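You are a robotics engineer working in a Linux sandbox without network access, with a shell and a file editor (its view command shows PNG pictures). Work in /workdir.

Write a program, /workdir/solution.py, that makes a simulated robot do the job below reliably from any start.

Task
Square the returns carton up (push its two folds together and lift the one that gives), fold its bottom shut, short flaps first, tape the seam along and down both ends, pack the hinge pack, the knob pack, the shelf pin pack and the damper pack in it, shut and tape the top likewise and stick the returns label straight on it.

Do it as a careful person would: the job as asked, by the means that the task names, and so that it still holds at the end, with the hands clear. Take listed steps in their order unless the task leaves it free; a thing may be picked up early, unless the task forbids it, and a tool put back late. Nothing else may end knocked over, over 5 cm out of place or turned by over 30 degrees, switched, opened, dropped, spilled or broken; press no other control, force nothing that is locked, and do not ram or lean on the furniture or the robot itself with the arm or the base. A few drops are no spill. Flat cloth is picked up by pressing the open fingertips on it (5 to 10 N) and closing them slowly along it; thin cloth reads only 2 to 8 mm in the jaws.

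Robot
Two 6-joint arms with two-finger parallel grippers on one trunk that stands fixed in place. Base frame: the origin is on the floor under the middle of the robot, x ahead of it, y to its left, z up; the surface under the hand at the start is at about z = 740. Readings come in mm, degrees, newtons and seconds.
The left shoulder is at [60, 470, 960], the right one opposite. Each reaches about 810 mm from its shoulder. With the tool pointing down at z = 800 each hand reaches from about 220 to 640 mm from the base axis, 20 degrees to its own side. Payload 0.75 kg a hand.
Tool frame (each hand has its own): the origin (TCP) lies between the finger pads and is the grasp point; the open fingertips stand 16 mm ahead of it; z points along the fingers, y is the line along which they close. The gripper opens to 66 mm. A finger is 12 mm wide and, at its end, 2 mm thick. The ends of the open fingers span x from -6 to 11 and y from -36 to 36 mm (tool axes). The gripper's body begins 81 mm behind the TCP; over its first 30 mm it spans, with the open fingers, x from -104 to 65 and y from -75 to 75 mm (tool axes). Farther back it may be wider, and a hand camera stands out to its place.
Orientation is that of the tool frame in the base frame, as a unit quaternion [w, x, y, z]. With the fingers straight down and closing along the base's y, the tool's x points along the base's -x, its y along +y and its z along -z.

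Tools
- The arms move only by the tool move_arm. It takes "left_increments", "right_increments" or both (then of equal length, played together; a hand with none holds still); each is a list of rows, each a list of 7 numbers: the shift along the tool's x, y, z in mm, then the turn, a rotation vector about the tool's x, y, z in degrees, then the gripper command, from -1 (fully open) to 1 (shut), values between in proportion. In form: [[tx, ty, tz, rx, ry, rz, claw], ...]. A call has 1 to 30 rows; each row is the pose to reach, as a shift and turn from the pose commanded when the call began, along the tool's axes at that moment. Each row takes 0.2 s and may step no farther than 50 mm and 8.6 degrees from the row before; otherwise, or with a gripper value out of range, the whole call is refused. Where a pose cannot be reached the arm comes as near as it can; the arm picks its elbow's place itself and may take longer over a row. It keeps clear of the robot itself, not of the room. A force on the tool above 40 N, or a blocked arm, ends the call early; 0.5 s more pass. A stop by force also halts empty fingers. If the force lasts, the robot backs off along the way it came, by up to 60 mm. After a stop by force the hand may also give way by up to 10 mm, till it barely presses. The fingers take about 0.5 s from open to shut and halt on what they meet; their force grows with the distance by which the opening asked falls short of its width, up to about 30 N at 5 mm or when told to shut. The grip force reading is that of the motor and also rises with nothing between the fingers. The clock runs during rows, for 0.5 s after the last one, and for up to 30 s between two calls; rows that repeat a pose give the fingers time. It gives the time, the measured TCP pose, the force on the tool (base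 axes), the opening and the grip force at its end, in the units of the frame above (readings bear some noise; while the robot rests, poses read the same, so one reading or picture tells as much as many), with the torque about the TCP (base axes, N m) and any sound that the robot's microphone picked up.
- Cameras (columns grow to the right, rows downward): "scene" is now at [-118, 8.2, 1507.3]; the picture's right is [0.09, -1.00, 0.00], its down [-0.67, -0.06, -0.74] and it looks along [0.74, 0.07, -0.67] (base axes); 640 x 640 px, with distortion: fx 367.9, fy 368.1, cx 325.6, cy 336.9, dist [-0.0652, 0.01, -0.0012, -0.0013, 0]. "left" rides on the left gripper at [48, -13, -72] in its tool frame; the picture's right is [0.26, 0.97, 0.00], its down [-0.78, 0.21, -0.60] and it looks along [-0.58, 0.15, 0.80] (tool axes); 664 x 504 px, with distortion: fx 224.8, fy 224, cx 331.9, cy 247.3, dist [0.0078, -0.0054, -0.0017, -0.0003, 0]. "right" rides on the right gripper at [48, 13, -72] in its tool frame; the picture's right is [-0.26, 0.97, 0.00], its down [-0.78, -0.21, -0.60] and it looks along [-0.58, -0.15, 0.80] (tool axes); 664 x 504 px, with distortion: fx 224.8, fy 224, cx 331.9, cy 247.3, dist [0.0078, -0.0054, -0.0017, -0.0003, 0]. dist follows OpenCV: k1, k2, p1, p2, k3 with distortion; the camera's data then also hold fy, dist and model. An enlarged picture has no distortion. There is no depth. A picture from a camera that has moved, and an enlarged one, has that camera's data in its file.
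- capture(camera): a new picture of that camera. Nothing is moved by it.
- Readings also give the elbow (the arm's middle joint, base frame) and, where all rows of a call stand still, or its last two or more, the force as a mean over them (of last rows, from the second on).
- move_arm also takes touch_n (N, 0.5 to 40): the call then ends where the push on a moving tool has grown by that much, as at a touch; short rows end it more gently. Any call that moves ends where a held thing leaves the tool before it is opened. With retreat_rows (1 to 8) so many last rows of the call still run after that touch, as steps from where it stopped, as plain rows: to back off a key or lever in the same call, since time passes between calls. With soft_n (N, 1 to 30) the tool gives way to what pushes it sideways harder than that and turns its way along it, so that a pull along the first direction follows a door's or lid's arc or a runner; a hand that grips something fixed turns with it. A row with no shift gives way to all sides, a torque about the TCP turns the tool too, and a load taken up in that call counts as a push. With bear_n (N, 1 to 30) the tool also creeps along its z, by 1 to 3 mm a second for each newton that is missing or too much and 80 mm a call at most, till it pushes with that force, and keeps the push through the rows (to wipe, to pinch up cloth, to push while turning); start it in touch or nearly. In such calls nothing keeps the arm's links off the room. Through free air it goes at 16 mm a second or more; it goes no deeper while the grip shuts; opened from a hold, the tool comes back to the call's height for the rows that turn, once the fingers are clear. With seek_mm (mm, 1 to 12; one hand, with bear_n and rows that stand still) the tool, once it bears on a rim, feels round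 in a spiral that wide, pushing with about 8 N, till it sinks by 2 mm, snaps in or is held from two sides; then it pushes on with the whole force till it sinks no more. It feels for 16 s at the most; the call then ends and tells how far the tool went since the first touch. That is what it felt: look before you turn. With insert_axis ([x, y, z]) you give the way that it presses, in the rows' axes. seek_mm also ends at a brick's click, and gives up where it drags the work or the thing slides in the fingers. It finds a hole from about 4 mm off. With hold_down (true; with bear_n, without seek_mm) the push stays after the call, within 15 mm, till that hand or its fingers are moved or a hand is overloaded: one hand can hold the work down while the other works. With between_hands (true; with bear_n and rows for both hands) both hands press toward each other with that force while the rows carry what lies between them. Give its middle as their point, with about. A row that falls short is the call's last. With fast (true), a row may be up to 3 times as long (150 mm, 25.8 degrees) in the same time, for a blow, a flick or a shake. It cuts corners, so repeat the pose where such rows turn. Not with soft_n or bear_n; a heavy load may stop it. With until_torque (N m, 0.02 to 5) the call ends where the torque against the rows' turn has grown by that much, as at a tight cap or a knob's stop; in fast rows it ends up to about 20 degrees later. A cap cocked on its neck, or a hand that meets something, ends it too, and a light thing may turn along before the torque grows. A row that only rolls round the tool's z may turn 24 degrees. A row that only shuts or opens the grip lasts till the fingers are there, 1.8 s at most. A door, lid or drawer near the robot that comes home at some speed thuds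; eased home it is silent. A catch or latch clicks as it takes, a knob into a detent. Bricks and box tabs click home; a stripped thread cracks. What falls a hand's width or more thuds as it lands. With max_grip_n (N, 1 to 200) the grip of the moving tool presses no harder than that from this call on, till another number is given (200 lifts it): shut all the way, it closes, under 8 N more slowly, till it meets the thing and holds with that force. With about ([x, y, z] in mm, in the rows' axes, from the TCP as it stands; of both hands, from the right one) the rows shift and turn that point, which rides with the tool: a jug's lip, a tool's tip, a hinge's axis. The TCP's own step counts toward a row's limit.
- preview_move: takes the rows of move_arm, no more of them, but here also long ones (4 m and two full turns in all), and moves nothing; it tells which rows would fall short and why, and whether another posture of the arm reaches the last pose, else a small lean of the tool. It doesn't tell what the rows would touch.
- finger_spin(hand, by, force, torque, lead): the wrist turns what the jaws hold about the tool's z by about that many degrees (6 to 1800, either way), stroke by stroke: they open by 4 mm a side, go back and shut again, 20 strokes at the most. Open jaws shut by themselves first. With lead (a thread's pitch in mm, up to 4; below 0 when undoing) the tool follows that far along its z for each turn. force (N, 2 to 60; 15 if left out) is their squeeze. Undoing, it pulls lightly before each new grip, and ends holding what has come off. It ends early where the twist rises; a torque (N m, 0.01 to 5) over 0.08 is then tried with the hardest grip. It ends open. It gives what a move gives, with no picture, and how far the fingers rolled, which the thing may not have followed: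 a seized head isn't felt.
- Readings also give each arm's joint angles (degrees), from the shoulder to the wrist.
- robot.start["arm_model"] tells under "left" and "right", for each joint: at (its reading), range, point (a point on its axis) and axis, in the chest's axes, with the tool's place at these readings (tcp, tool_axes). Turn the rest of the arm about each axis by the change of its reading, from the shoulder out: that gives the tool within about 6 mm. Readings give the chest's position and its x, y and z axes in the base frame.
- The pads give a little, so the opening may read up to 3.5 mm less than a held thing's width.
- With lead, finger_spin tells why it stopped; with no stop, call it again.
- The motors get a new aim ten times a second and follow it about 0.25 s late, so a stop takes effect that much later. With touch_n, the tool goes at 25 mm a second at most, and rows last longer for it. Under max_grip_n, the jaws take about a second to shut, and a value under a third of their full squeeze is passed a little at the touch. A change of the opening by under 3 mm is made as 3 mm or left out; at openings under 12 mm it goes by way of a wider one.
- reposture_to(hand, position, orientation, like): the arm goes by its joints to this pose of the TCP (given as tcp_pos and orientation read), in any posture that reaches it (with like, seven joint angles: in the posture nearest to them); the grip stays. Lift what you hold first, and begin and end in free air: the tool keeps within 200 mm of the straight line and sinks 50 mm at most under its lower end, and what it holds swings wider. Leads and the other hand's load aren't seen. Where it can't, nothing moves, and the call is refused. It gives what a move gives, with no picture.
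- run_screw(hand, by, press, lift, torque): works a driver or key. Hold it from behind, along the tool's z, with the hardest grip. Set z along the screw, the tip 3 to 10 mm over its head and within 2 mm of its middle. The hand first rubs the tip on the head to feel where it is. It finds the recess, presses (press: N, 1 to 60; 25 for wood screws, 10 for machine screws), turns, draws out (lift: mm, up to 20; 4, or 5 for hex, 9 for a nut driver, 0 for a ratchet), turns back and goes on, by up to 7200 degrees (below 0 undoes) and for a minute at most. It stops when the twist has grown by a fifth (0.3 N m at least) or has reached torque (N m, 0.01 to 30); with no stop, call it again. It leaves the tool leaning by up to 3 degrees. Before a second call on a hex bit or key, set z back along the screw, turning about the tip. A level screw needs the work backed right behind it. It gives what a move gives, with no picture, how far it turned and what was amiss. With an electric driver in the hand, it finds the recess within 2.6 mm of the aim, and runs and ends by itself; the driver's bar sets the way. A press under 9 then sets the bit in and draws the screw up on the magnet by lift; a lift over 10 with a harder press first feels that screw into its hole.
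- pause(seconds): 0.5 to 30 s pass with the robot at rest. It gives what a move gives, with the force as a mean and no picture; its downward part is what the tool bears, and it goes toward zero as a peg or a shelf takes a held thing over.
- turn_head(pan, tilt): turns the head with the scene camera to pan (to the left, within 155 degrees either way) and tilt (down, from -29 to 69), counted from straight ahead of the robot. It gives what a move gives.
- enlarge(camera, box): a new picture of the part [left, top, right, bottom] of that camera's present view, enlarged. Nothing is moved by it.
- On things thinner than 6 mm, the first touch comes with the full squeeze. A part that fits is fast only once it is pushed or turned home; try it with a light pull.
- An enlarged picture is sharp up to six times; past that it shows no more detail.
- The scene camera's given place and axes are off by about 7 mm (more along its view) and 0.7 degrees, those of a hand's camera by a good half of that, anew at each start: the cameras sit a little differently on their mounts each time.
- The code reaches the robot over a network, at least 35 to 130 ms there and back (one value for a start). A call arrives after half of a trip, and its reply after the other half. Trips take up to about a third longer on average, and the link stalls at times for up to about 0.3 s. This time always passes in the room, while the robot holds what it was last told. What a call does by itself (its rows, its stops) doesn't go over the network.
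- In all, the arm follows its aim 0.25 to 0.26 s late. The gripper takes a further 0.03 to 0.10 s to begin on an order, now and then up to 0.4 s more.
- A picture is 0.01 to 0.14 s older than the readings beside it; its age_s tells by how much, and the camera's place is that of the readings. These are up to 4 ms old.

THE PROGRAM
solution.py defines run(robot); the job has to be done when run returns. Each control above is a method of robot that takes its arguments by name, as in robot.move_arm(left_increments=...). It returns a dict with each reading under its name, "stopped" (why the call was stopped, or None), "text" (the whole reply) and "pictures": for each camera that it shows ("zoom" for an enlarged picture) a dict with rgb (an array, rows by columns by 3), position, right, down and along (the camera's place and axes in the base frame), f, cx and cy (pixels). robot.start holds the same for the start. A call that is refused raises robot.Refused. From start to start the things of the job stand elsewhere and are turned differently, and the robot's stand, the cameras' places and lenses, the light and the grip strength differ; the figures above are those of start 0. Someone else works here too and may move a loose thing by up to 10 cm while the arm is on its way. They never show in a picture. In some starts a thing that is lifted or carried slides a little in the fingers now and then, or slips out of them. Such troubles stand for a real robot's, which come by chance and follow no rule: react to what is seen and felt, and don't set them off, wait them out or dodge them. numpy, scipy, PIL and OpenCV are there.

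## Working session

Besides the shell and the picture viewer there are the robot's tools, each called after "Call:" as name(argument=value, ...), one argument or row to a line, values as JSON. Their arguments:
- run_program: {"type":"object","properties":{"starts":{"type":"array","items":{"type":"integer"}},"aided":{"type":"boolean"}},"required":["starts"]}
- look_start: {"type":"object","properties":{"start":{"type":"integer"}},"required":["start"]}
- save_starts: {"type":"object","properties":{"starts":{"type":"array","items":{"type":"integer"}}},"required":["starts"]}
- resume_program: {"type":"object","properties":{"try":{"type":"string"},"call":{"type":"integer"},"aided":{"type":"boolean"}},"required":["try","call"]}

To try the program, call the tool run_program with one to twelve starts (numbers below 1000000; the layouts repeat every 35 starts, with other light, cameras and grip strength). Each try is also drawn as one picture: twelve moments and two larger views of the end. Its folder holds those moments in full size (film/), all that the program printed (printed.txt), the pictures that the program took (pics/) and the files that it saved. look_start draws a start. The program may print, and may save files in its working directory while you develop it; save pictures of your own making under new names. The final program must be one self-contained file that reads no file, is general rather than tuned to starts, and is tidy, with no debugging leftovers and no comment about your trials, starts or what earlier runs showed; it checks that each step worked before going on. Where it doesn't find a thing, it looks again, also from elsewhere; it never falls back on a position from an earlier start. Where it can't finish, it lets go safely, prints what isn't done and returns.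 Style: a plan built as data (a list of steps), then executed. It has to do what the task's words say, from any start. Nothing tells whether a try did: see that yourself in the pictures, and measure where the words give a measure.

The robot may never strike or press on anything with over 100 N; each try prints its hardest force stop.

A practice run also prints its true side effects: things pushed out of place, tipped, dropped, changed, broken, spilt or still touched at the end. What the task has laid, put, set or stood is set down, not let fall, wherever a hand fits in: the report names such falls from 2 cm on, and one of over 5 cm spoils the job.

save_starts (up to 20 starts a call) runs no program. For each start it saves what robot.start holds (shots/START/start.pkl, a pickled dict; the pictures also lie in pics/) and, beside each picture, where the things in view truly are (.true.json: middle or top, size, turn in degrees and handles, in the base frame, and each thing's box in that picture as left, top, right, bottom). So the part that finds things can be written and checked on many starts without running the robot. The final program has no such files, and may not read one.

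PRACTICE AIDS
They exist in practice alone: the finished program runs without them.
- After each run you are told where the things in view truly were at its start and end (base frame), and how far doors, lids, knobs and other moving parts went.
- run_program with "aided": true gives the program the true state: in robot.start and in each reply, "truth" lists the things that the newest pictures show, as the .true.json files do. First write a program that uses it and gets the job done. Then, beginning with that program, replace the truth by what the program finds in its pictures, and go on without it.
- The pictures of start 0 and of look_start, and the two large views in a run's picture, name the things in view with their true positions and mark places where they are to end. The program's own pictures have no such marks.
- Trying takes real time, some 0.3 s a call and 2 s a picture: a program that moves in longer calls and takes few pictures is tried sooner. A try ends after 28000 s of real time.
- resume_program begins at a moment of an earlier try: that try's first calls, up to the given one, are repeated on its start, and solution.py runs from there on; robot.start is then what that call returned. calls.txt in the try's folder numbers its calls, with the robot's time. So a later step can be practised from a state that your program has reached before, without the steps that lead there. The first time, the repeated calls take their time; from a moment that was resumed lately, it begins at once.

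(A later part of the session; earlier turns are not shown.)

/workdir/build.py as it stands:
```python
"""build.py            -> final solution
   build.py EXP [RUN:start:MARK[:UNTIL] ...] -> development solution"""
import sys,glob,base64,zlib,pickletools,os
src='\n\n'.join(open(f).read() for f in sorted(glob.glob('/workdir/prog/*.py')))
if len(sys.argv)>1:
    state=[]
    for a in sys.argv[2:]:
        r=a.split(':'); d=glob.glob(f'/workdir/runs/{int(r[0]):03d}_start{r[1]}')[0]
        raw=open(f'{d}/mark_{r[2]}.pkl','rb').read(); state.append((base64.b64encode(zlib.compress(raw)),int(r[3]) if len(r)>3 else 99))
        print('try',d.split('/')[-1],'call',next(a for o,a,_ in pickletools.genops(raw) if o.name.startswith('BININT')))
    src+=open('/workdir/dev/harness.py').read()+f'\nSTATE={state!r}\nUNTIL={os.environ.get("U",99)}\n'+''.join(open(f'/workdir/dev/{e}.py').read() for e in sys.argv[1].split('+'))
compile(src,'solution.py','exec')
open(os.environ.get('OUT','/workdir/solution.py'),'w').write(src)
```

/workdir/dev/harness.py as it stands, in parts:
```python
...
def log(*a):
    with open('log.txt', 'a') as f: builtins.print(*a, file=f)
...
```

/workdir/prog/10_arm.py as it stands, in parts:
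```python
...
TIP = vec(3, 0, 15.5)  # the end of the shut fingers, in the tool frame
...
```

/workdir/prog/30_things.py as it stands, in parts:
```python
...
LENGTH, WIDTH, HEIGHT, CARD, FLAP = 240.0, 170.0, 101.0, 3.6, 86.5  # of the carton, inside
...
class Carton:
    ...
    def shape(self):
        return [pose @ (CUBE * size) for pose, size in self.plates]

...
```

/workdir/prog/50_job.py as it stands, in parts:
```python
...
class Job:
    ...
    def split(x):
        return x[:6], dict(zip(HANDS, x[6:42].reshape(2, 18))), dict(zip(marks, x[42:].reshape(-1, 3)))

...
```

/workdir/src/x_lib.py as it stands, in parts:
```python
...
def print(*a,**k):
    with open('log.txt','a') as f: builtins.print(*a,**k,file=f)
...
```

View /workdir/my/m.png

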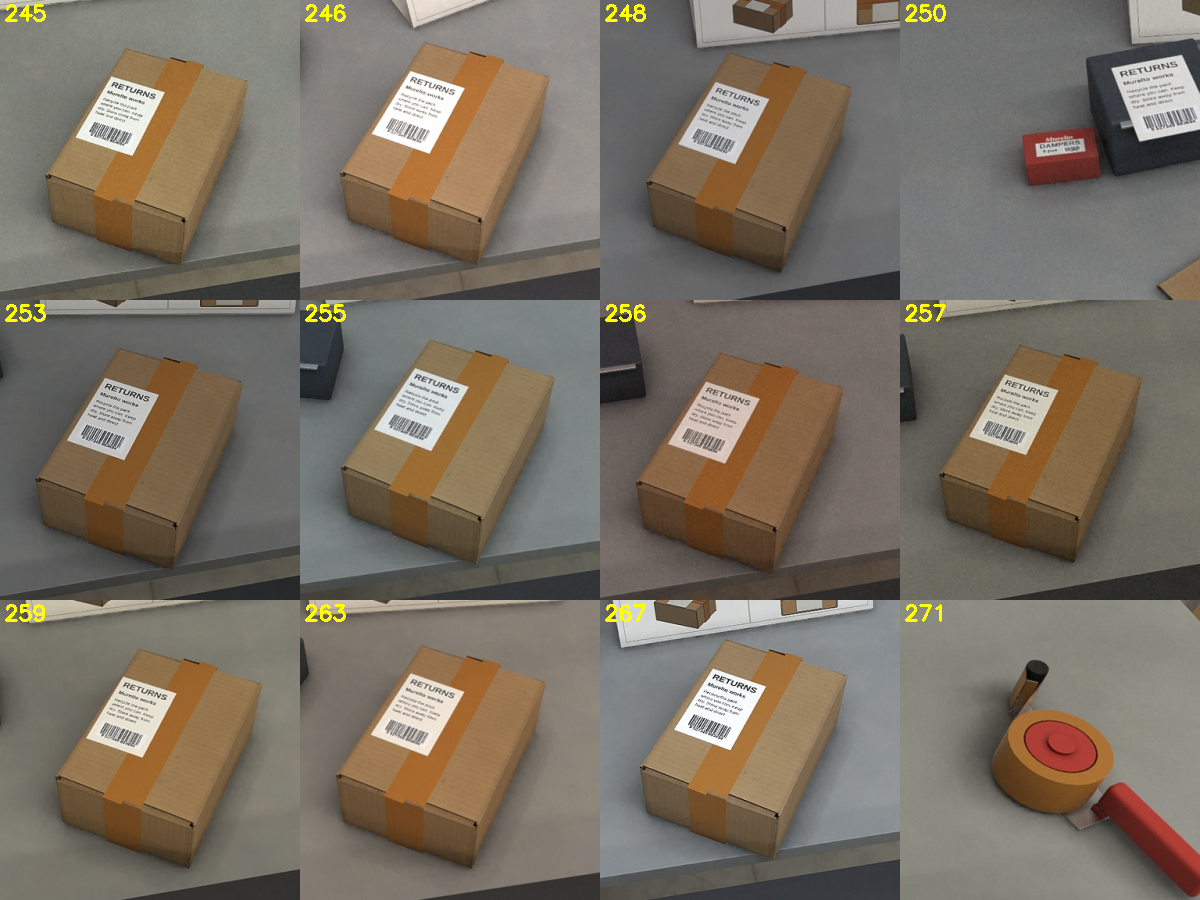

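View /workdir/runs/081_start271/film.png

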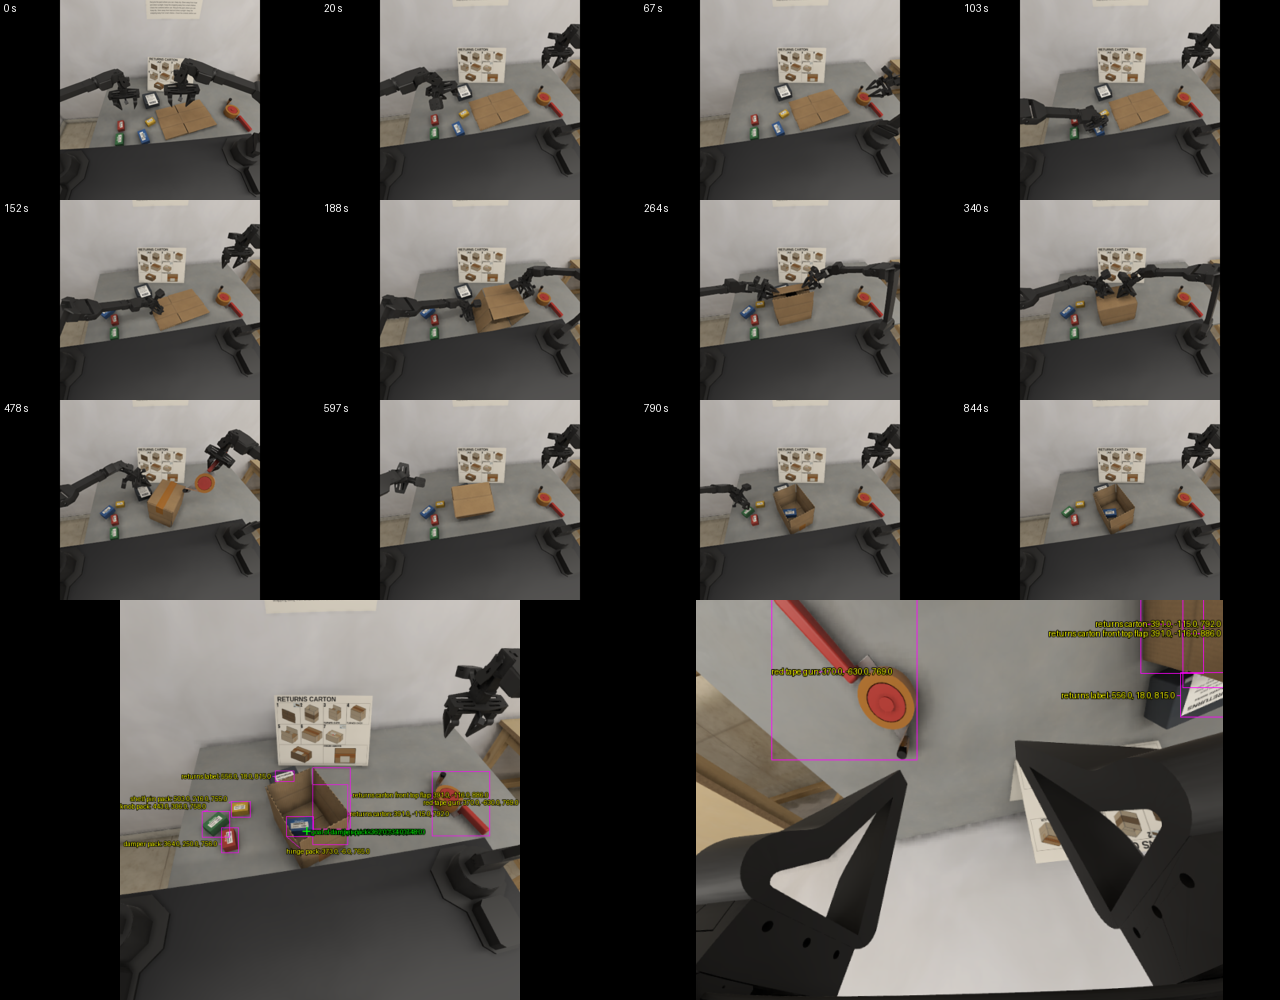

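```bash
cd /workdir && cat > pics.py <<'E'
"""pics.py RUN START COLS WIDTH n n n ... (or a-b): the program's pictures side by side -> my/m.png"""
import sys,glob,cv2,numpy as np,os
run,start,cols,w=map(int,sys.argv[1:5]); ims=[]
fs=sorted(glob.glob(f'/workdir/runs/{run:03d}_start{start}/pics/*.png'))
for a in sys.argv[5:]:
    kind=''.join(c for c in a if c.isalpha()); a=''.join(c for c in a if not c.isalpha()); lo,hi=(a.split('-')*2)[:2]
    for f in fs:
        n=f.split('/')[-1]
        if int(lo)<=int(n.split('_')[0])<=int(hi) and n.split('_')[1].startswith(kind):
            im=cv2.imread(f); im=cv2.resize(im,(w,im.shape[0]*w//im.shape[1]),interpolation=cv2.INTER_AREA); M=np.zeros((w,w,3),np.uint8); M[:len(im)]=im[:w]
            cv2.putText(M,n[:-4],(4,18),0,.6,(0,255,255),2); ims.append(M)
ims+=[ims[0]*0]*(-len(ims)%cols)
cv2.imwrite(os.environ.get('O','/workdir/my/m.png'),np.vstack([np.hstack(ims[k:k+cols]) for k in range(0,len(ims),cols)]))
E
python3 pics.py 81 271 5 280 290-363; O=/workdir/my/m2.png python3 pics.py 81 250 5 280 84-252z
```

```text
(no output)
```

View /workdir/my/m.png

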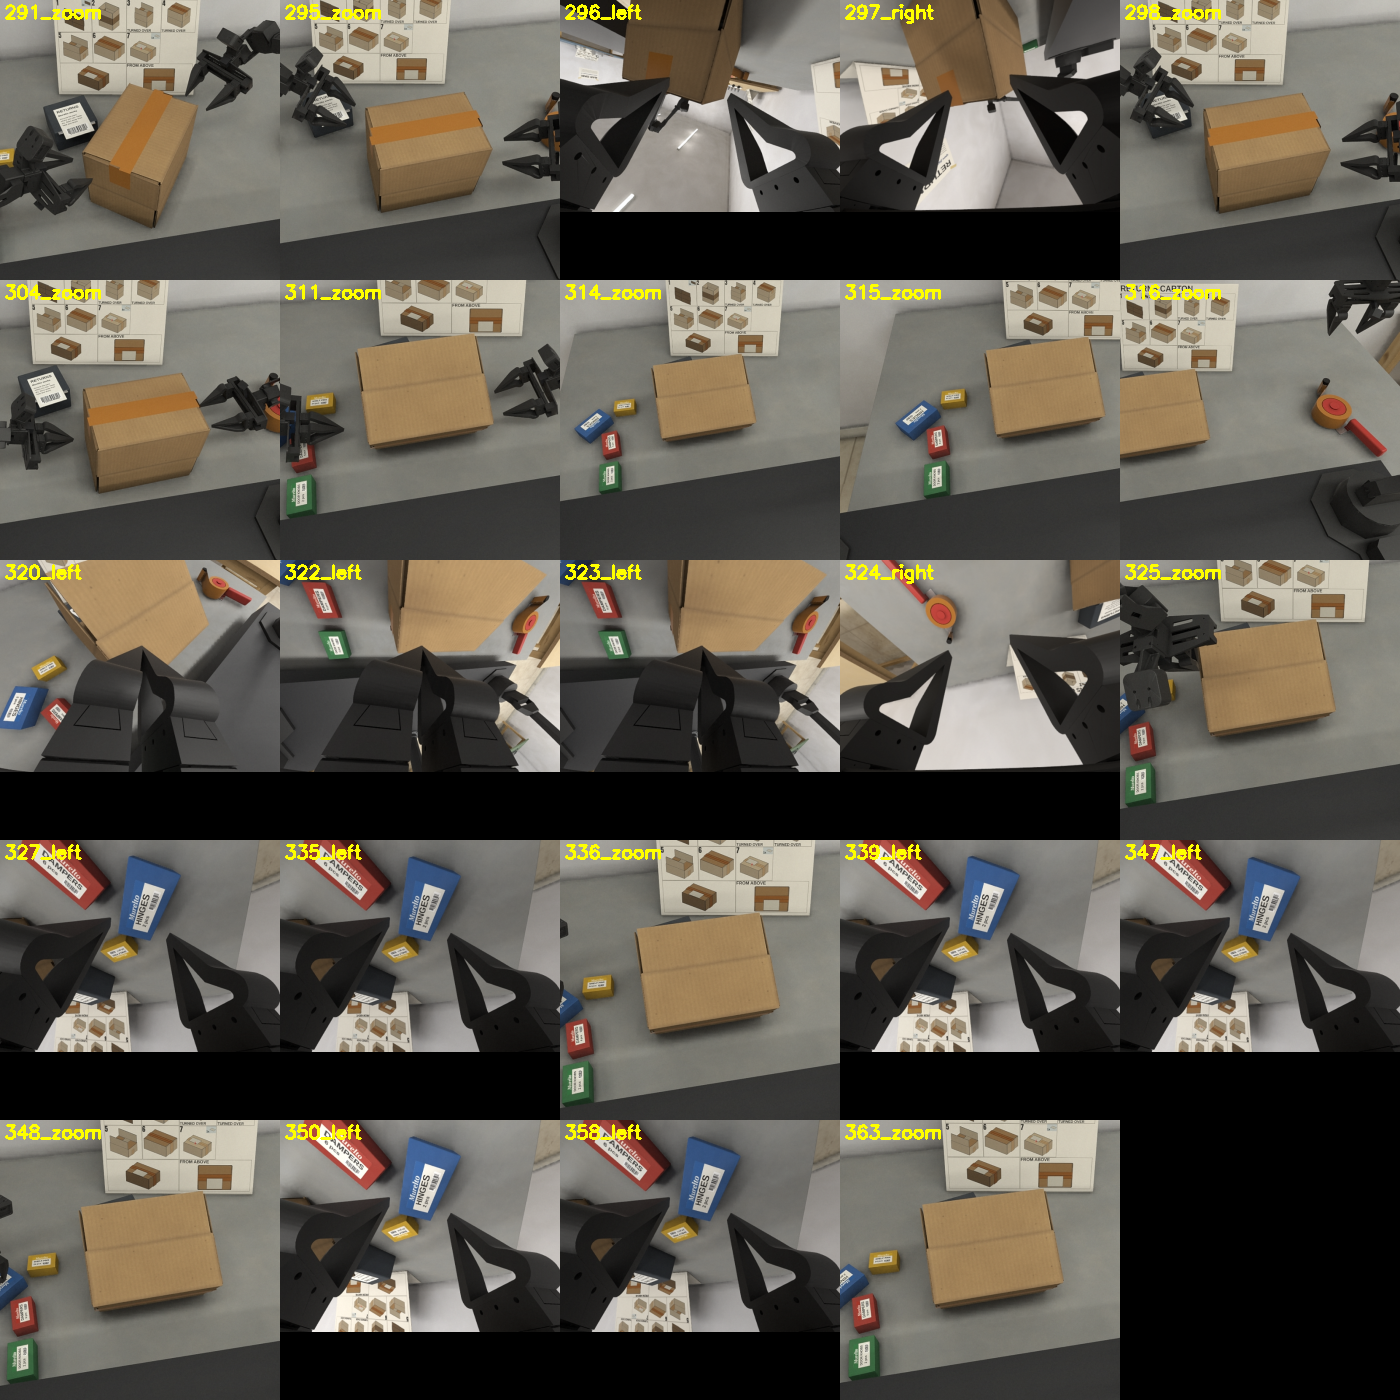

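View /workdir/my/m2.png

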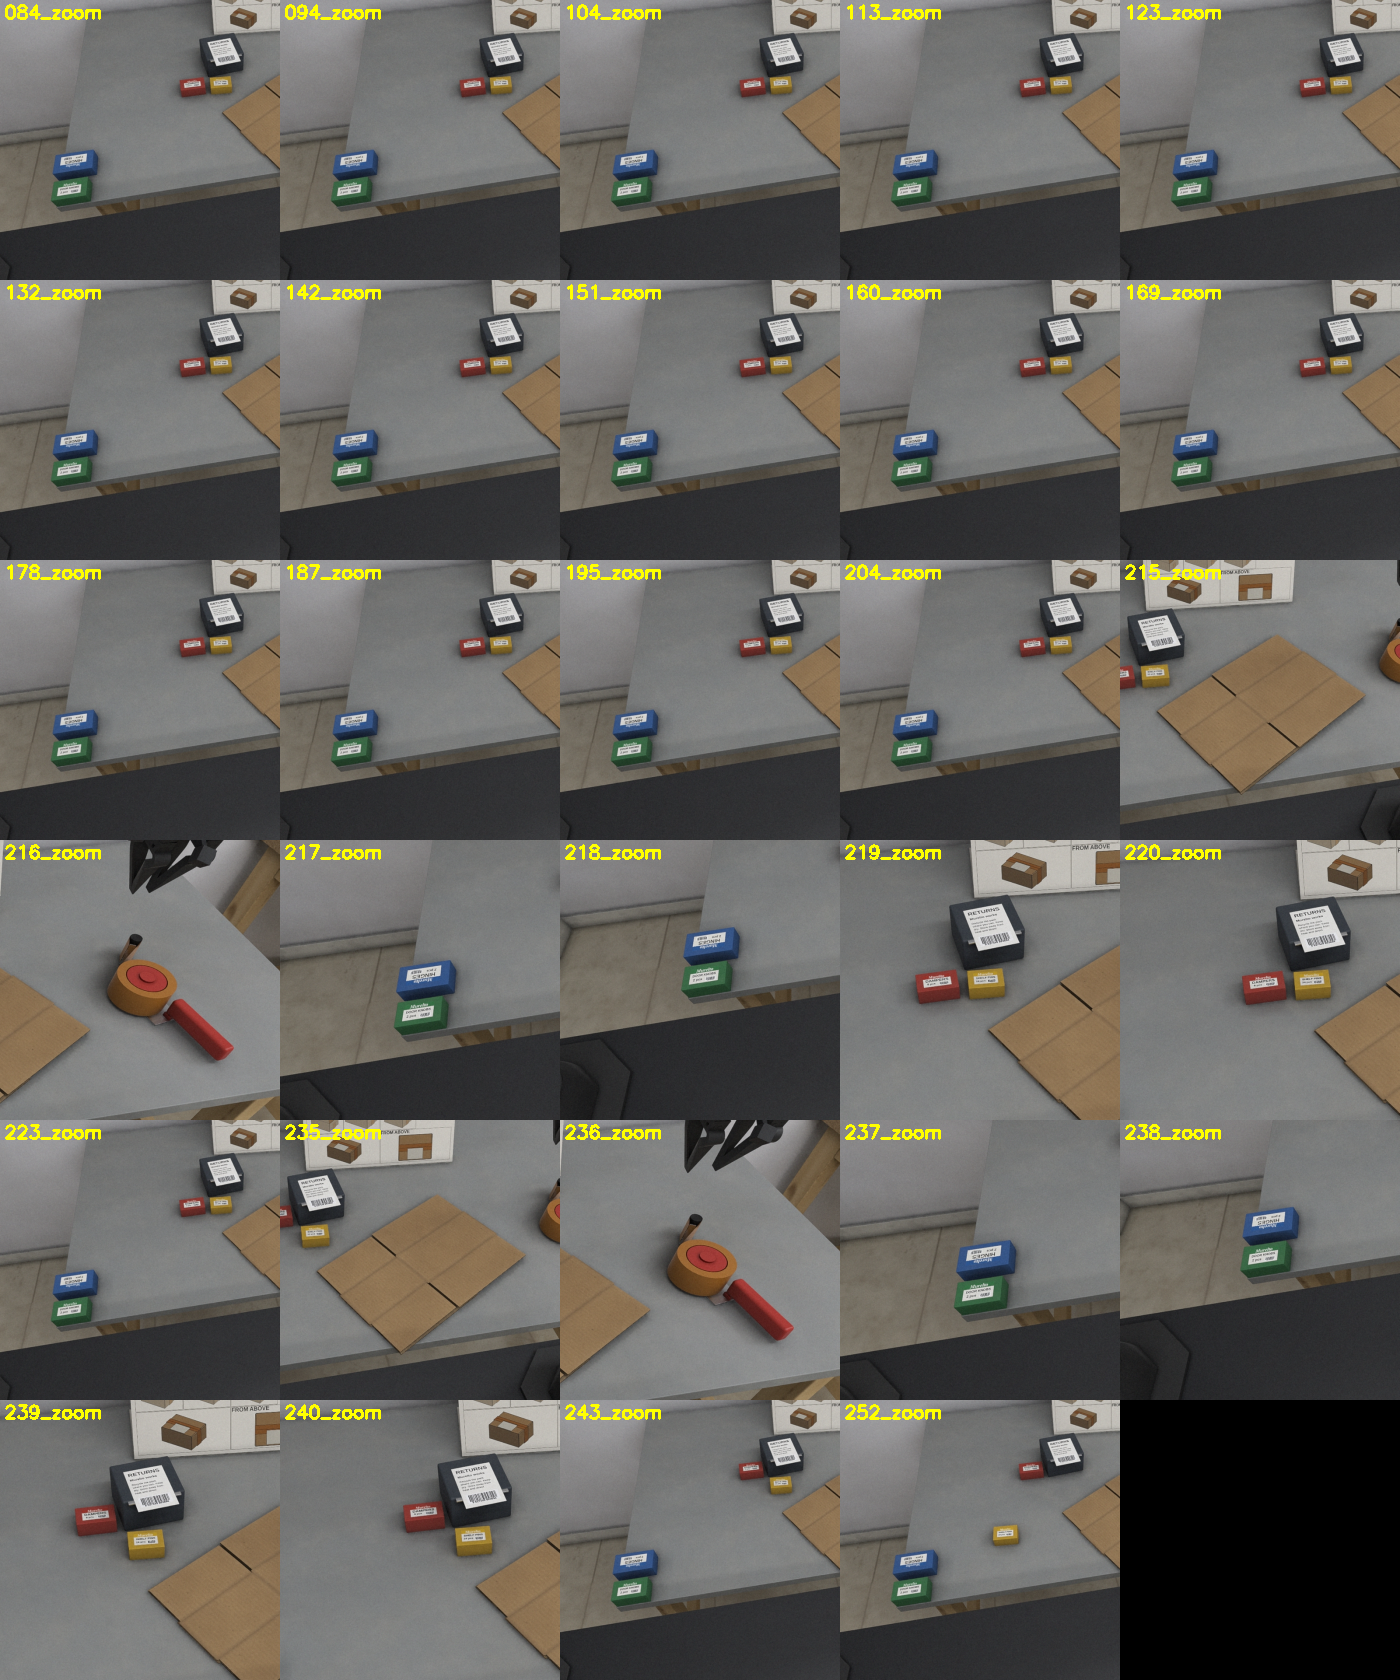

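```bash
cd /workdir && cat dev/harness.py dev/p.py | cut -c1-260; sed -n 90,140p dry.py | cut -c1-240
```

```text
# ======================================================= development harness
import base64, builtins, json, os, pickle, sys, time, traceback, types, zlib
from PIL import Image
np.set_printoptions(precision=1, suppress=True, linewidth=220)
_mod = types.ModuleType('sol'); sys.modules['sol'] = _mod
for _n, _c in list(globals().items()):
    if isinstance(_c, type) and _c.__module__ == Pose.__module__ and _n != 'Pose':
        _c.__module__ = 'sol'; setattr(_mod, _n, _c)
Pose.__module__ = 'sol'; _mod.Pose = Pose
Rig.__getstate__ = lambda s: {k: v for k, v in s.__dict__.items() if k != 'robot'}
View.__getstate__ = lambda s: {**{k: v for k, v in s.__dict__.items() if k in ('told', 'pose', 'lens', 'distortion', 'balance')}, 'value': np.zeros((len(s.value), 0))}
Rig.heard = ''; Rig.reserve = 10; Job.gun_home = None; Job.pile_heights = {'hinge pack': 38, 'knob pack': 36}
def log(*a):
    with open('log.txt', 'a') as f: builtins.print(*a, file=f)
class Spy:
    def __init__(s, robot, n=0):
        s.robot, s.n, s.start, s.Refused, s.t = robot, n, robot.start, robot.Refused, robot.start.get('t', 0)
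        s.truth = {t['name']: t for t in robot.start.get('truth', [])}; s.picture = None; s.keep = False; s.fresh = []
    def __getattr__(s, name):
        def call(**k):
            s.n += 1
            try: r = getattr(s.robot, name)(**k)
            except s.robot.Refused as e:
                log(f'#{s.n} REFUSED {name}: {str(e)[:200]}'); raise
            s.t = r.get('t', s.t)
            if 'truth' in r: s.truth = {**s.truth, **{t['name']: t for t in r['truth']}}; s.fresh = [t['name'] for t in r['truth']]
            extra = [l for l in r['text'].split('\n') if l.strip() and not l.startswith(('t:', 'left_', 'right_', 'chest', 'head pan', 'right joints', 'left joints', 'stops so far'))]
            if extra and name not in ('capture', 'enlarge', 'turn_head'): log(f'#{s.n} {name}:', *[e[:200] for e in extra])
            for p in (r.get('pictures') or {}).values(): s.picture = p
            with open('calls.pkl', 'ab') as f: pickle.dump((s.n, name, k, {a: b for a, b in r.items() if a != 'pictures' or s.keep}), f)
            return r
        return call
def true_carton(T):
    """pose (z toward the carton's top) and corner angle"""
    g = lambda n: T.get('returns carton' + n)
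    pts = {}
    for w, d in (('front', (0, -1)), ('back', (0, 1)), ('left', (-1, 0)), ('right', (1, 0))):
        for e, u in (('top', 1), ('bottom', -1)):
            if g(f' {w} {e} flap'): pts[(d[0] * 121.8, d[1] * 86.8, u * (50.5 if d[1] else 46.9))] = g(f' {w} {e} flap')['pivot']
        t = g('' if w == 'front' else f' {w} wall')
        if t: pts[(d[0] * 121.8, d[1] * 86.8, 0)] = t['centre']
    if len(pts) < 4: return None
    A = np.array(list(pts)) * (-1, 1, 1); B = np.array(list(pts.values()), float)
    R = Rotation.align_vectors(B - B.mean(0), A - A.mean(0))[0].as_matrix()
    return Pose(B.mean(0) - R @ A.mean(0), R)
def tr(*names):
    T = SPY.truth
    log('    T', *[f"{''.join(w[:2] if w in('back',) else w[0] for w in k.split()[2:4])}={t['now']:.0f}" for k, t in sorted(T.items(), key=lambda kv: kv[0].split()[::-1]) if 'now' in t and abs(t['now']) > 2.5 and k in SPY.fresh and 'right wall' not in k and 'b
        *[f"| {k.split()[-2][:3]}{k.split()[-1][:3]} {np.array(t['centre']).astype(int)} y{t['yaw']:.0f} t{t['tilt']:.0f}" for k, t in T.items() if k in ('returns carton',) + names])
def st(note='', hands=HANDS):
    out = []
    for h in ([hands] if isinstance(hands, str) else hands):
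        a = RIG.arms[h]
        out.append(f"{h[0]} {a.pose.p.round().astype(int)} e{(a.pose.p - a.target.p)} q{np.round(a.joints - a.goal, 1)} F{np.round(RIG.readings[h + '_ft_force']).astype(int)} w{RIG.width(h)}")
    log(f'#{SPY.n} t{SPY.t:.0f} {note}:', ' ; '.join(out))
def pic(name, at=None, span=500, camera='scene'):
    if at is not None and RIG.overview is None: RIG.look()
    v = RIG.look(camera, None if at is None else np.array(at, float), span)
    Image.fromarray(v.rgb).save(name + '.png'); pickle.dump((SPY.picture, v.pose, RIG.arms, SPY.truth), open(name + '.pkl', 'wb'))
    return v
def mark(name):
    os.makedirs('marks', exist_ok=True); pickle.dump((SPY.n, JOB), open(f'mark_{name}.pkl', 'wb')); log(f'== mark {name} #{SPY.n} t{SPY.t:.0f}')
_leg = Rig.leg
def _checked_leg(arm, state, waypoint):
    way = _leg(arm, state, waypoint); c, r = arm.balls(way[:, :6], None, NOTHING)
    for name, boxes in RIG.obstacles.items():
        g = min([(box_distance(b, c) - r).min() for b in boxes], default=99)
        if g < (-7 if name == 'table' else 2) and name != 'carton' and name not in JOB.packed and not (name in LOOKS and norm((JOB.places[name] @ BULKS[name][-2 if name == 'tape gun' else 0][0]) - c[:, 0]).min() < (95 if name == 'label' else 70) and (name not 
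    if strain(arm, way[-1, :6]) > 10.3: log(f'    !! #{SPY.n + 1} {arm.name} strain {strain(arm, way[-1, :6]):.1f}')
    return way
Rig.leg = staticmethod(_checked_leg)
_move = Rig.move
def _checked_move(s, *a, **k):
    out = _move(s, *a, **k); (c, r), (d, e) = *[a.balls(a.goal, None, NOTHING if a.load and not a.load[0] else None) for a in (s.left, s.right)],
    g = (norm(c[0][:, None] - d[0]) - r[:, None] - e).min()
    if g < 5: log(f'    !! #{SPY.n} arms {g:.0f} apart'); os.environ.get('B') and log(np.unravel_index((norm(c[0][:, None] - d[0]) - r[:, None] - e).argmin(), (len(r), len(e))), s.left.target.p, s.right.target.p)
    return out
Rig.move = _checked_move
KNOWN = {'left': [.45, .4, -.35, -3.0, .45, -1.5, 0, -2, 1.7, .2, 0, -.45], 'right': [.4, -.35, .3, -1.9, 1.6, -1.3, 5.5, 1, -1.7, -.2, -.1, .4]}
def run(robot):
    global SPY, JOB, RIG, UNTIL
    if STATE and robot.start['t'] > 5:
        (n, JOB), UNTIL = min(((pickle.loads(zlib.decompress(base64.b64decode(a))), u) for a, u in STATE), key=lambda s: abs(s[0][1].rig.readings['t'] - robot.start['t']) + norm(np.subtract(s[0][1].rig.readings['left_tcp_pos'], robot.start['left_tcp_pos']))); 
    else:
        SPY = Spy(robot); JOB = Job(SPY)
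    RIG = JOB.rig
    try: experiment(JOB, RIG)
    except Exception:
        log(traceback.format_exc()[-1500:])
        try: pic('fail'); tr()
        except Exception: pass
def strain(arm, q):
    places, ax, links = arm.chain(q)
    t = sum(w * np.cross(ax[1], places[k] + links[k] @ p - places[1])[2] for k, p, w in LINK_WEIGHTS) / 1000
    return -t + (arm.torques(q, -arm.load[0] * Z, arm.load[1])[1] if arm.load else 0)
def carton_truth(T, near=-60):
    P = true_carton(T)
    if P is None: return None
    a = T['returns carton left wall']['now'] if 'returns carton left wall' in T else T.get('returns carton right wall', {'now': 180 - T.get('returns carton back wall', {'now': 90})['now']})['now']
    if abs(P.R[2, 2]) < .5 or P.p[2] < 780:
        b = T.get('returns carton back wall'); c = T.get('returns carton'); l = T.get('returns carton left wall')
        if c: e = turn(c['yaw'] * Z) @ X; p = np.array(c['centre']) + 85 * cos(a) * e
        elif b and l: e = unit((np.array(b['centre']) - l['centre']) * (1, 1, 0)); p = np.array(b['centre']) - 85 * cos(a) * e
        else: return None
        return Carton(Pose(p, axes(-np.cross(Z, e), x=e)), a)
    g = lambda w, e: T.get(f'returns carton {w} {e} flap', {})
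    zs = {e: np.mean([g(w, e)['pivot'][2] for w in ('front', 'back', 'left', 'right') if g(w, e)] or [P.p[2]]) for e in ('top', 'bottom')}
    end = max(zs, key=zs.get); Q = Pose(P.p, turn((wrap(P.yaw - near, 180) + near) * Z)); fl = np.zeros(4)
    mid = lambda w: np.mean([np.array(q) for q in [g(w, 'top').get('pivot'), g(w, 'bottom').get('pivot'), T.get('returns carton' + ('' if w == 'front' else f' {w} wall'), {}).get('centre')] if q is not None] or [np.full(3, np.nan)], 0)
    d, f = mid('right') - mid('left'), mid('back') - mid('front'); corner = a if end == 'bottom' else 180 - a
    if np.isfinite(d).all(): Q = Pose((mid('right') + mid('left')) / 2, turn((wrap(angle_of(*d[:2]) - near, 180) + near) * Z))
    elif np.isfinite(f).all(): Q = Pose((mid('back') + mid('front')) / 2, turn((wrap(angle_of(*f[:2]) - corner - near, 180) + near) * Z))
    for w in ('front', 'back', 'left', 'right'):
        if g(w, end): fl[int(round(angle_of(*(Q.inverse @ g(w, end)['pivot'])[:2]) / 90) + 1) % 4] = g(w, end)['now']
    out = Carton(Q, corner, fl, 0 if P.p[2] > 830 else 90); out.tilt = np.degrees(np.arccos(min(1, abs(P.R[2, 2])))); out.z = P.p[2]
    return out
def print(*a):
    log('PRINT', *a); builtins.print(*a)
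    if sys.exc_info()[1] and not isinstance(sys.exc_info()[1], Trouble): log(traceback.format_exc()[-1500:])
def fresh(): return {k: SPY.truth[k] for k in getattr(SPY, 'fresh', [])}
def true_place(name, T):
    k = {'tape gun': 'red tape gun', 'label': 'returns label'}.get(name, name)
    if k not in T: return None
    P = Pose(T[k]['centre'], turn((T[k]['yaw'] + 90 * (name == 'label')) * Z))
    return P @ Pose((141.5, -50, 0)) if name == 'tape gun' else P
def brief(P): return f'({P.p[0]:.0f},{P.p[1]:.0f},{P.yaw:.0f})'
def delta(A, B): return f'err({A.p[0] - B.p[0]:.1f},{A.p[1] - B.p[1]:.1f},{wrap(A.yaw - B.yaw, 180):.1f})'
def ints(a): return ','.join(f'{x:.0f}' for x in a)
if 'DRY' not in globals():
    _look = Rig.look
    def look(s, camera='scene', at=None, span=500):
        v = _look(s, camera, at, span); v.n = SPY.n
        ok, png = cv2.imencode('.png', v.rgb)
        with open('views.pkl', 'ab') as f: pickle.dump((SPY.n, camera, {**SPY.picture, 'rgb': png, 'balance': v.balance}, v.pose, {h: (a.joints, a.pose) for h, a in s.arms.items()}, fresh()), f)
        return v
    Rig.look = look
    _find = Job.find
    def find(s, name, *views):
        P = _find(s, name, *views); Q = true_place(name, SPY.truth)
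        if s.rig.left.camera: log(f'  #{SPY.n} {name} {brief(P)}', Q and delta(P, Q) + '?' * (true_place(name, fresh()) is None))
        return P
    Job.find = find
    _see = Job.see_carton
    def see(s, *g, **k):
        n0 = SPY.n; g = g or (s.carton,)
        with open('sees.pkl', 'ab') as f: pickle.dump((n0, g, k.get('hands', ())), f)
        C = _see(s, *g, **k); Q = carton_truth(fresh(), C.pose.yaw) if fresh() else None
        if s.rig.left.camera: log(f'  #{SPY.n} carton {brief(C.pose)} c{C.corner:.0f} [{ints(C.upper)}]', Q and f'{delta(C.pose, Q.pose)} c{Q.corner:.0f} [{ints(Q.upper)}]' + (f' TILT {Q.tilt:.0f}' if getattr(Q, 'tilt', 0) > 2 else ''))
        return C
    Job.see_carton = see
    _cal = calibrate
    def calibrate(job, *a):
        t = time.process_time(); _cal(job, *a); log(f'  cal {time.process_time() - t:.0f}s head', job.rig.head_error, *[f'\n   {h} {a.error} {a.camera.p}' for h, a in job.rig.arms.items()])
    _feel = feel_level
    def feel_level(rig, hand, pose):
        h = _feel(rig, hand, pose); log(f'  #{SPY.n} feel {hand} {h:.1f}'); return h
    _gun = see_gun_in_hand
    def see_gun_in_hand(job):
        _gun(job); h = job.held['right'][1]; d = gun_hold(48).inverse @ h; g = SPY.truth.get('red tape gun'); G = job.rig.right.pose @ h.inverse
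        log(f'  #{SPY.n} hold', d.p, turn_of(d.R), 'w', job.rig.width('right'), *(('err', G @ vec(-141.5, 50, 0) - g['centre'], G @ vec(-235, 32, 0) - g['handles'][0]) if g else ()))
    _lab = see_label
    def see_label(job, near):
        P = _lab(job, near); Q = true_place('label', fresh()); log(f'  #{SPY.n} label', P and delta(P, near), 'true', P and Q and delta(P, Q)); return P
    _chk = Job.check_carton
    def chk(s):
        try: _chk(s)
        finally: a = s.rig.last_view.agreement(s.carton.shape, 'brown'); a < .86 and log(f'  #{SPY.n} agree {a:.2f}')
    Job.check_carton = chk
    _mv = Rig.move
    def mv(s, *a, **k):
        h0 = len(s.heard); _mv(s, *a, **k); g = SPY.truth.get('red tape gun')
        if g and sys._getframe(1).f_code.co_name in ('stroke', 'run_gun') and s.right.effort.any() and 'right' in k:
            pose, hold = JOB.carton.pose, JOB.held['right'][1]; CT = carton_truth(SPY.truth if true_carton(fresh()) is None else fresh(), pose.yaw).pose; P = s.right.pose; G = pose.inverse @ P @ hold.inverse
            c, h = CT.inverse @ g['centre'] - G @ vec(-141.5, 50, 0), CT.inverse @ g['handles'][0] - G @ vec(-235, 32, 0)
            F, M = np.array(s.readings['right_ft_force']), np.array(s.readings['right_ft_torque'])
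            f1 = (np.cross(P.p - s.right.shoulder, F) / 1000 + M)[2] / (np.cross((P @ hold.inverse).p - s.right.shoulder, pose.R[:, 0])[2] / 1000)
            log(f"    ~{SPY.n} read {ints(G.p)} true {ints(G.p + c + 1.5 * (c - h))} t{g['tilt']} Fz{F[2]:.0f} F1 {f1:.1f} w{s.width('right')} {s.heard[h0:]}")
    Rig.move = mv
def experiment(job, rig):
    for i, step in enumerate(PLAN):
        if getattr(job, 'step', 0) <= i < UNTIL:
            log(f'-{i} {step[0]} #{SPY.n} t{SPY.t:.0f}')
            pickle.dump((SPY.n, JOB), open(f'mark_{i}.pkl', 'wb'))
            if not carry_out(job, *step): log('GAVE UP'); return
            job.step = i + 1
    pickle.dump((SPY.n, JOB), open(f'mark_{job.step}.pkl', 'wb')); log(f'END #{SPY.n} t{SPY.t:.0f}')
            for _ in range(200):
                a=_r.uniform(0,360); P=job.places[name].slid((*(_r.uniform(40,100)*vec(cos(a),sin(a))),_r.normal()*8))
                if gap_to(others_than(job,name),footprint(name,P))>8 and 240<P.p[0]<640 and P.p[1]<400 and min(norm((P.p-a.shoulder)[:2]) for a in job.rig.arms.values())<680: break
            job.note(name,P); raise Trouble('MOVED')
    _c2=carry; _p2=plan_drag
    def carry(job,lift,*a): shake(job,lift.name); return _c2(job,lift,*a)
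    def plan_drag(job,name): w=_p2(job,name); w and shake(job,name); return w
    PLAN[2:13]=[('x',lambda job:job.note_carton(Carton(job.spots['bench']+np.r_[_r.normal(size=2)*5+(5,0),0],92,lower=90)))]*11; UNTIL=17
    _pr=print
    def print(*a):
        if 'MOVED' not in a[0]: _pr(*a); pickle.dump((0,JOB),open('stuck.pkl','wb'))
import signal
def _alarm(*a): raise Trouble('slow')
signal.signal(signal.SIGALRM,_alarm); signal.alarm(70)
run(Fake())
L=open('log.txt').read()
if os.environ.get('V'): builtins.print(L)
else:
    W={}; step=0
    for l in L.split('Traceback')[0].split('\n'):
        if l.startswith('-'): step=l[1:].split()[0]
        if '!!' in l:
            t=re.sub(r'\s*!! #\d+ ','',l); key=(step,re.sub(r'-?[\d.]+','',t)); v=[float(x) for x in re.findall(r'-?[\d.]+',t)]
            W[key]=(max if 'strain' in t else min)(W.get(key,v),v)
    builtins.print(N,'c%d'%L.count('CARRY')+'d%d'%L.count('DRAG'),*[f"{s}:{k.replace(' near','').replace(' pack','').replace(':','').replace('left','L').replace('right','R').strip()}{v[0] if v else ''};" for (s,k),v in W.items()],*[l for l 
```

```bash
cd /workdir && python3 - <<'E'
import pickle
S=pickle.load(open('shots/5/start.pkl','rb'))
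m=S['arm_model']['right']
print([(j['range']) for j in (m['joints'] if isinstance(m,dict) and 'joints' in m else [])] or str(m)[:900])
E
cat > dev/x.py <<'E'

_ex = experiment
def experiment(job, rig):
    global UNTIL
    UNTIL = 2 if SPY.truth['returns label']['centre'][0] > 650 else 14
    _ex(job, rig)
_dr = drag
def drag(rig, *a, **k):
    log('  DRAG', *[(h, (w[0] @ TIP).round(), (w[1] @ TIP).round(), w[0].R[:, 2].round(2).tolist()) for h, w in k.items()]); _dr(rig, *a, **k)
E
python3 build.py p+x
```

```text
{'at': [11.01, -3.24, 0.0, 105.64, -0.1, 78.53, 10.92], 'range': [[-175.0, 175.0], [-104.0, 70.0], [0.0, 0.0], [2.0, 178.0], [-175.0, 175.0], [-105.0, 126.0], [-175.0, 175.0]], 'point': [[60.0, -470.0, -48.0], [60.0, -470.0, 0.0], [60.0, -470.0, 0.0], [101.7, -461.9, 302.9], [293.5, -424.6, 259.9], [389.3, -405.9, 238.4], [387.7, -406.4, 133.7]], 'axis': [[0.0, 0.0, 1.0], [-0.191, 0.9816, 0.0], [0.0, 0.0, 0.0], [-0.191, 0.9816, 0.0], [0.9587, 0.1866, -0.2148], [-0.1914, 0.9815, -0.0018], [-0.0157, -0.0049, -0.9999]], 'slides': [False, False, False, False, False, False, False], 'tcp': [386.3, -406.9, 38.7], 'tool_axes': [[-0.9999, -0.0011, 0.015], [-0.0012, 1.0, -0.0048], [-0.015, -0.0049, -0.9999]]}
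```

Call:
run_program(
  starts=[250,271],
  aided=true,
)

```text
start 250: the program ran to its end; ended at 541 s after 230 calls; force stops 0; side effects: none; picture: runs/082_start250/film.png
truly, at the start (base frame, mm): returns carton middle [417.0, -259.0, 742.0], turned -61.0 degrees; hinge pack middle [401.0, -61.0, 759.0], turned -106.0 degrees; returns carton inside top [378.0, -280.0, 828.0], turned -61.0 degrees; knob pack middle [385.0, 107.0, 758.0], turned 51.0 degrees; shelf pin pack middle [579.0, -103.0, 755.0], turned -94.0 degrees; damper pack middle [585.0, -16.0, 756.0], turned -90.0 degrees; returns label middle [665.0, -126.0, 815.0], turned -84.0 degrees; returns carton left bottom flap middle [321.0, -271.0, 749.0], turned to 0.0 degrees (shut 90.0, open 0.0); returns carton left wall middle [400.0, -228.0, 749.0], turned to 2.0 degrees (shut 90.0, open 0.0); returns carton front bottom flap middle [335.0, -304.0, 742.0], turned to 0.0 degrees (shut 90.0, open 0.0); returns carton left top flap middle [479.0, -185.0, 749.0], turned to 0.0 degrees (shut 90.0, open 0.0); returns carton front top flap middle [499.0, -214.0, 742.0], turned to 0.0 degrees (shut 90.0, open 0.0); returns carton back bottom flap middle [417.0, -453.0, 752.0], turned to 0.0 degrees (shut 90.0, open 0.0); returns carton back wall middle [499.0, -408.0, 752.0], turned to 178.0 degrees (shut 90.0, open 0.0); returns carton back top flap middle [581.0, -362.0, 752.0], turned to 0.0 degrees (shut 90.0, open 0.0); label feeder middle [690.0, -124.0, 777.0], turned -84.0 degrees
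truly, at the end (base frame, mm): returns carton middle [417.0, -259.0, 742.0], turned -61.0 degrees; hinge pack middle [361.0, 306.0, 759.0], turned 91.0 degrees; returns carton inside top [378.0, -280.0, 828.0], turned -61.0 degrees; knob pack middle [285.0, 308.0, 758.0], turned -90.0 degrees; shelf pin pack middle [286.0, 220.0, 755.0], turned 90.0 degrees; damper pack middle [450.0, 307.0, 756.0], turned 90.0 degrees; returns label middle [665.0, -126.0, 815.0], turned -84.0 degrees; returns carton back bottom flap middle [417.0, -453.0, 752.0], turned to 0.0 degrees (shut 90.0, open 0.0); returns carton back wall middle [499.0, -408.0, 752.0], turned to 178.0 degrees (shut 90.0, open 0.0); returns carton front bottom flap middle [335.0, -304.0, 742.0], turned to 0.0 degrees (shut 90.0, open 0.0); returns carton left bottom flap middle [321.0, -271.0, 749.0], turned to 0.0 degrees (shut 90.0, open 0.0); returns carton back top flap middle [581.0, -362.0, 752.0], turned to 0.0 degrees (shut 90.0, open 0.0); returns carton left wall middle [400.0, -228.0, 749.0], turned to 2.0 degrees (shut 90.0, open 0.0)
truly, parts that move: returns carton left bottom flap turns from 90 (shut) to 0 (open) degrees: 0 at the start, 0 to 0 on the way, 0 at the end; returns carton left wall turns from 90 (shut) to 0 (open) degrees: 2 at the start, 2 to 2 on the way, 2 at the end; returns carton front bottom flap turns from 90 (shut) to 0 (open) degrees: 0 at the start, 0 to 0 on the way, 0 at the end; returns carton left top flap turns from 90 (shut) to 0 (open) degrees: 0 at the start, 0 to 0 on the way, 0 at the end; returns carton front top flap turns from 90 (shut) to 0 (open) degrees: 0 at the start, 0 to 0 on the way, 0 at the end; returns carton back bottom flap turns from 90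 (shut) to 0 (open) degrees: 0 at the start, 0 to 0 on the way, 0 at the end; returns carton back wall turns from 90 (shut) to 0 (open) degrees: 178 at the start, 178 to 178 on the way, 178 at the end; returns carton back top flap turns from 90 (shut) to 0 (open) degrees: 0 at the start, 0 to 0 on the way, 0 at the end
make room for the carton: packs still lie in the way

start 271: the program ran to its end; ended at 584 s after 270 calls; force stops 0; side effects: none; picture: runs/082_start271/film.png
truly, at the start (base frame, mm): returns carton middle [389.0, -148.0, 742.0], turned -78.0 degrees; hinge pack middle [260.0, 86.0, 759.0], turned -161.0 degrees; returns carton inside top [345.0, -157.0, 828.0], turned -78.0 degrees; knob pack middle [254.0, 245.0, 758.0], turned 4.0 degrees; shelf pin pack middle [380.0, 37.0, 755.0], turned 119.0 degrees; damper pack middle [364.0, 250.0, 756.0], turned 9.0 degrees; returns label middle [556.0, 18.0, 815.0], turned -76.0 degrees; returns carton left bottom flap middle [293.0, -132.0, 749.0], turned to 0.0 degrees (shut 90.0, open 0.0); returns carton front bottom flap middle [297.0, -167.0, 742.0], turned to 0.0 degrees (shut 90.0, open 0.0); returns carton left wall middle [382.0, -114.0, 749.0], turned to 2.0 degrees (shut 90.0, open 0.0); label feeder middle [581.0, 24.0, 777.0], turned -76.0 degrees; returns carton left top flap middle [470.0, -95.0, 749.0], turned to 0.0 degrees (shut 90.0, open 0.0); returns carton back bottom flap middle [331.0, -333.0, 752.0], turned to 0.0 degrees (shut 90.0, open 0.0); returns carton front top flap middle [481.0, -129.0, 742.0], turned to 0.0 degrees (shut 90.0, open 0.0); returns carton back wall middle [423.0, -314.0, 752.0], turned to 178.0 degrees (shut 90.0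, open 0.0); returns carton back top flap middle [515.0, -295.0, 752.0], turned to 0.0 degrees (shut 90.0, open 0.0)
truly, at the end (base frame, mm): returns carton middle [482.0, -27.0, 792.0], turned -90.0 degrees; hinge pack middle [441.0, 307.0, 759.0], turned 135.0 degrees; knob pack middle [254.0, 245.0, 758.0], turned 4.0 degrees; shelf pin pack middle [502.0, 217.0, 755.0], turned -90.0 degrees; damper pack middle [364.0, 250.0, 756.0], turned 9.0 degrees; returns label middle [556.0, 18.0, 815.0], turned -76.0 degrees; returns carton right wall middle [396.0, -152.0, 792.0], turned to 87.7 degrees (shut 90.0, open 0.0); returns carton left wall middle [394.0, 91.0, 792.0], turned to 87.7 degrees (shut 90.0, open 0.0); returns carton left top flap middle [394.0, 91.0, 882.0], turned to 0.0 degrees (shut 90.0, open 0.0); returns carton right top flap middle [397.0, -152.0, 882.0], turned to -0.0 degrees (shut 90.0, open 0.0); returns carton right bottom flap middle [395.0, -109.0, 746.0], turned to 89.9 degrees (shut 90.0, open 0.0); returns carton left bottom flap middle [396.0, 48.0, 746.0], turned to 89.9 degrees (shut 90.0, open 0.0); returns carton back wall middle [309.0, -34.0, 792.0], turned to 92.3 degrees (shut 90.0, open 0.0); returns carton back bottom flap middle [352.0, -34.0, 742.0], turned to 90.2 degrees (shut 90.0, open 0.0); returns carton front bottom flap middle [439.0, -27.0, 742.0], turned to 90.2 degrees (shut 90.0, open 0.0); returns carton back top flap middle [309.0, -34.0, 886.0], turned to 0.4 degrees (shut 90.0, open 0.0)
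truly, parts that move: returns carton left bottom flap turns from 90 (shut) to 0 (open) degrees: 0 at the start, 0 to 104 on the way, 89.9 at the end; returns carton front bottom flap turns from 90 (shut) to 0 (open) degrees: 0 at the start, -1.3 to 90.3 on the way, 90.2 at the end; returns carton left wall turns from 90 (shut) to 0 (open) degrees: 2 at the start, 2 to 116.8 on the way, 87.7 at the end; returns carton left top flap turns from 90 (shut) to 0 (open) degrees: 0 at the start, 0 to 0 on the way, 0 at the end; returns carton back bottom flap turns from 90 (shut) to 0 (open) degrees: 0 at the start, -1.5 to 90.3 on the way, 90.2 at the end; returns carton front top flap turns from 90 (shut) to 0 (open) degrees: 0 at the start, 0 to 3.7 on the way, 0.9 at the end; returns carton back wall turns from 90 (shut) to 0 (open) degrees: 178 at the start, 63.2 to 178 on the way, 92.3 at the end; returns carton back top flap turns from 90 (shut) to 0 (open) degrees: 0 at the start, -1.4 to 2.1 on the way, 0.4 at the end
```

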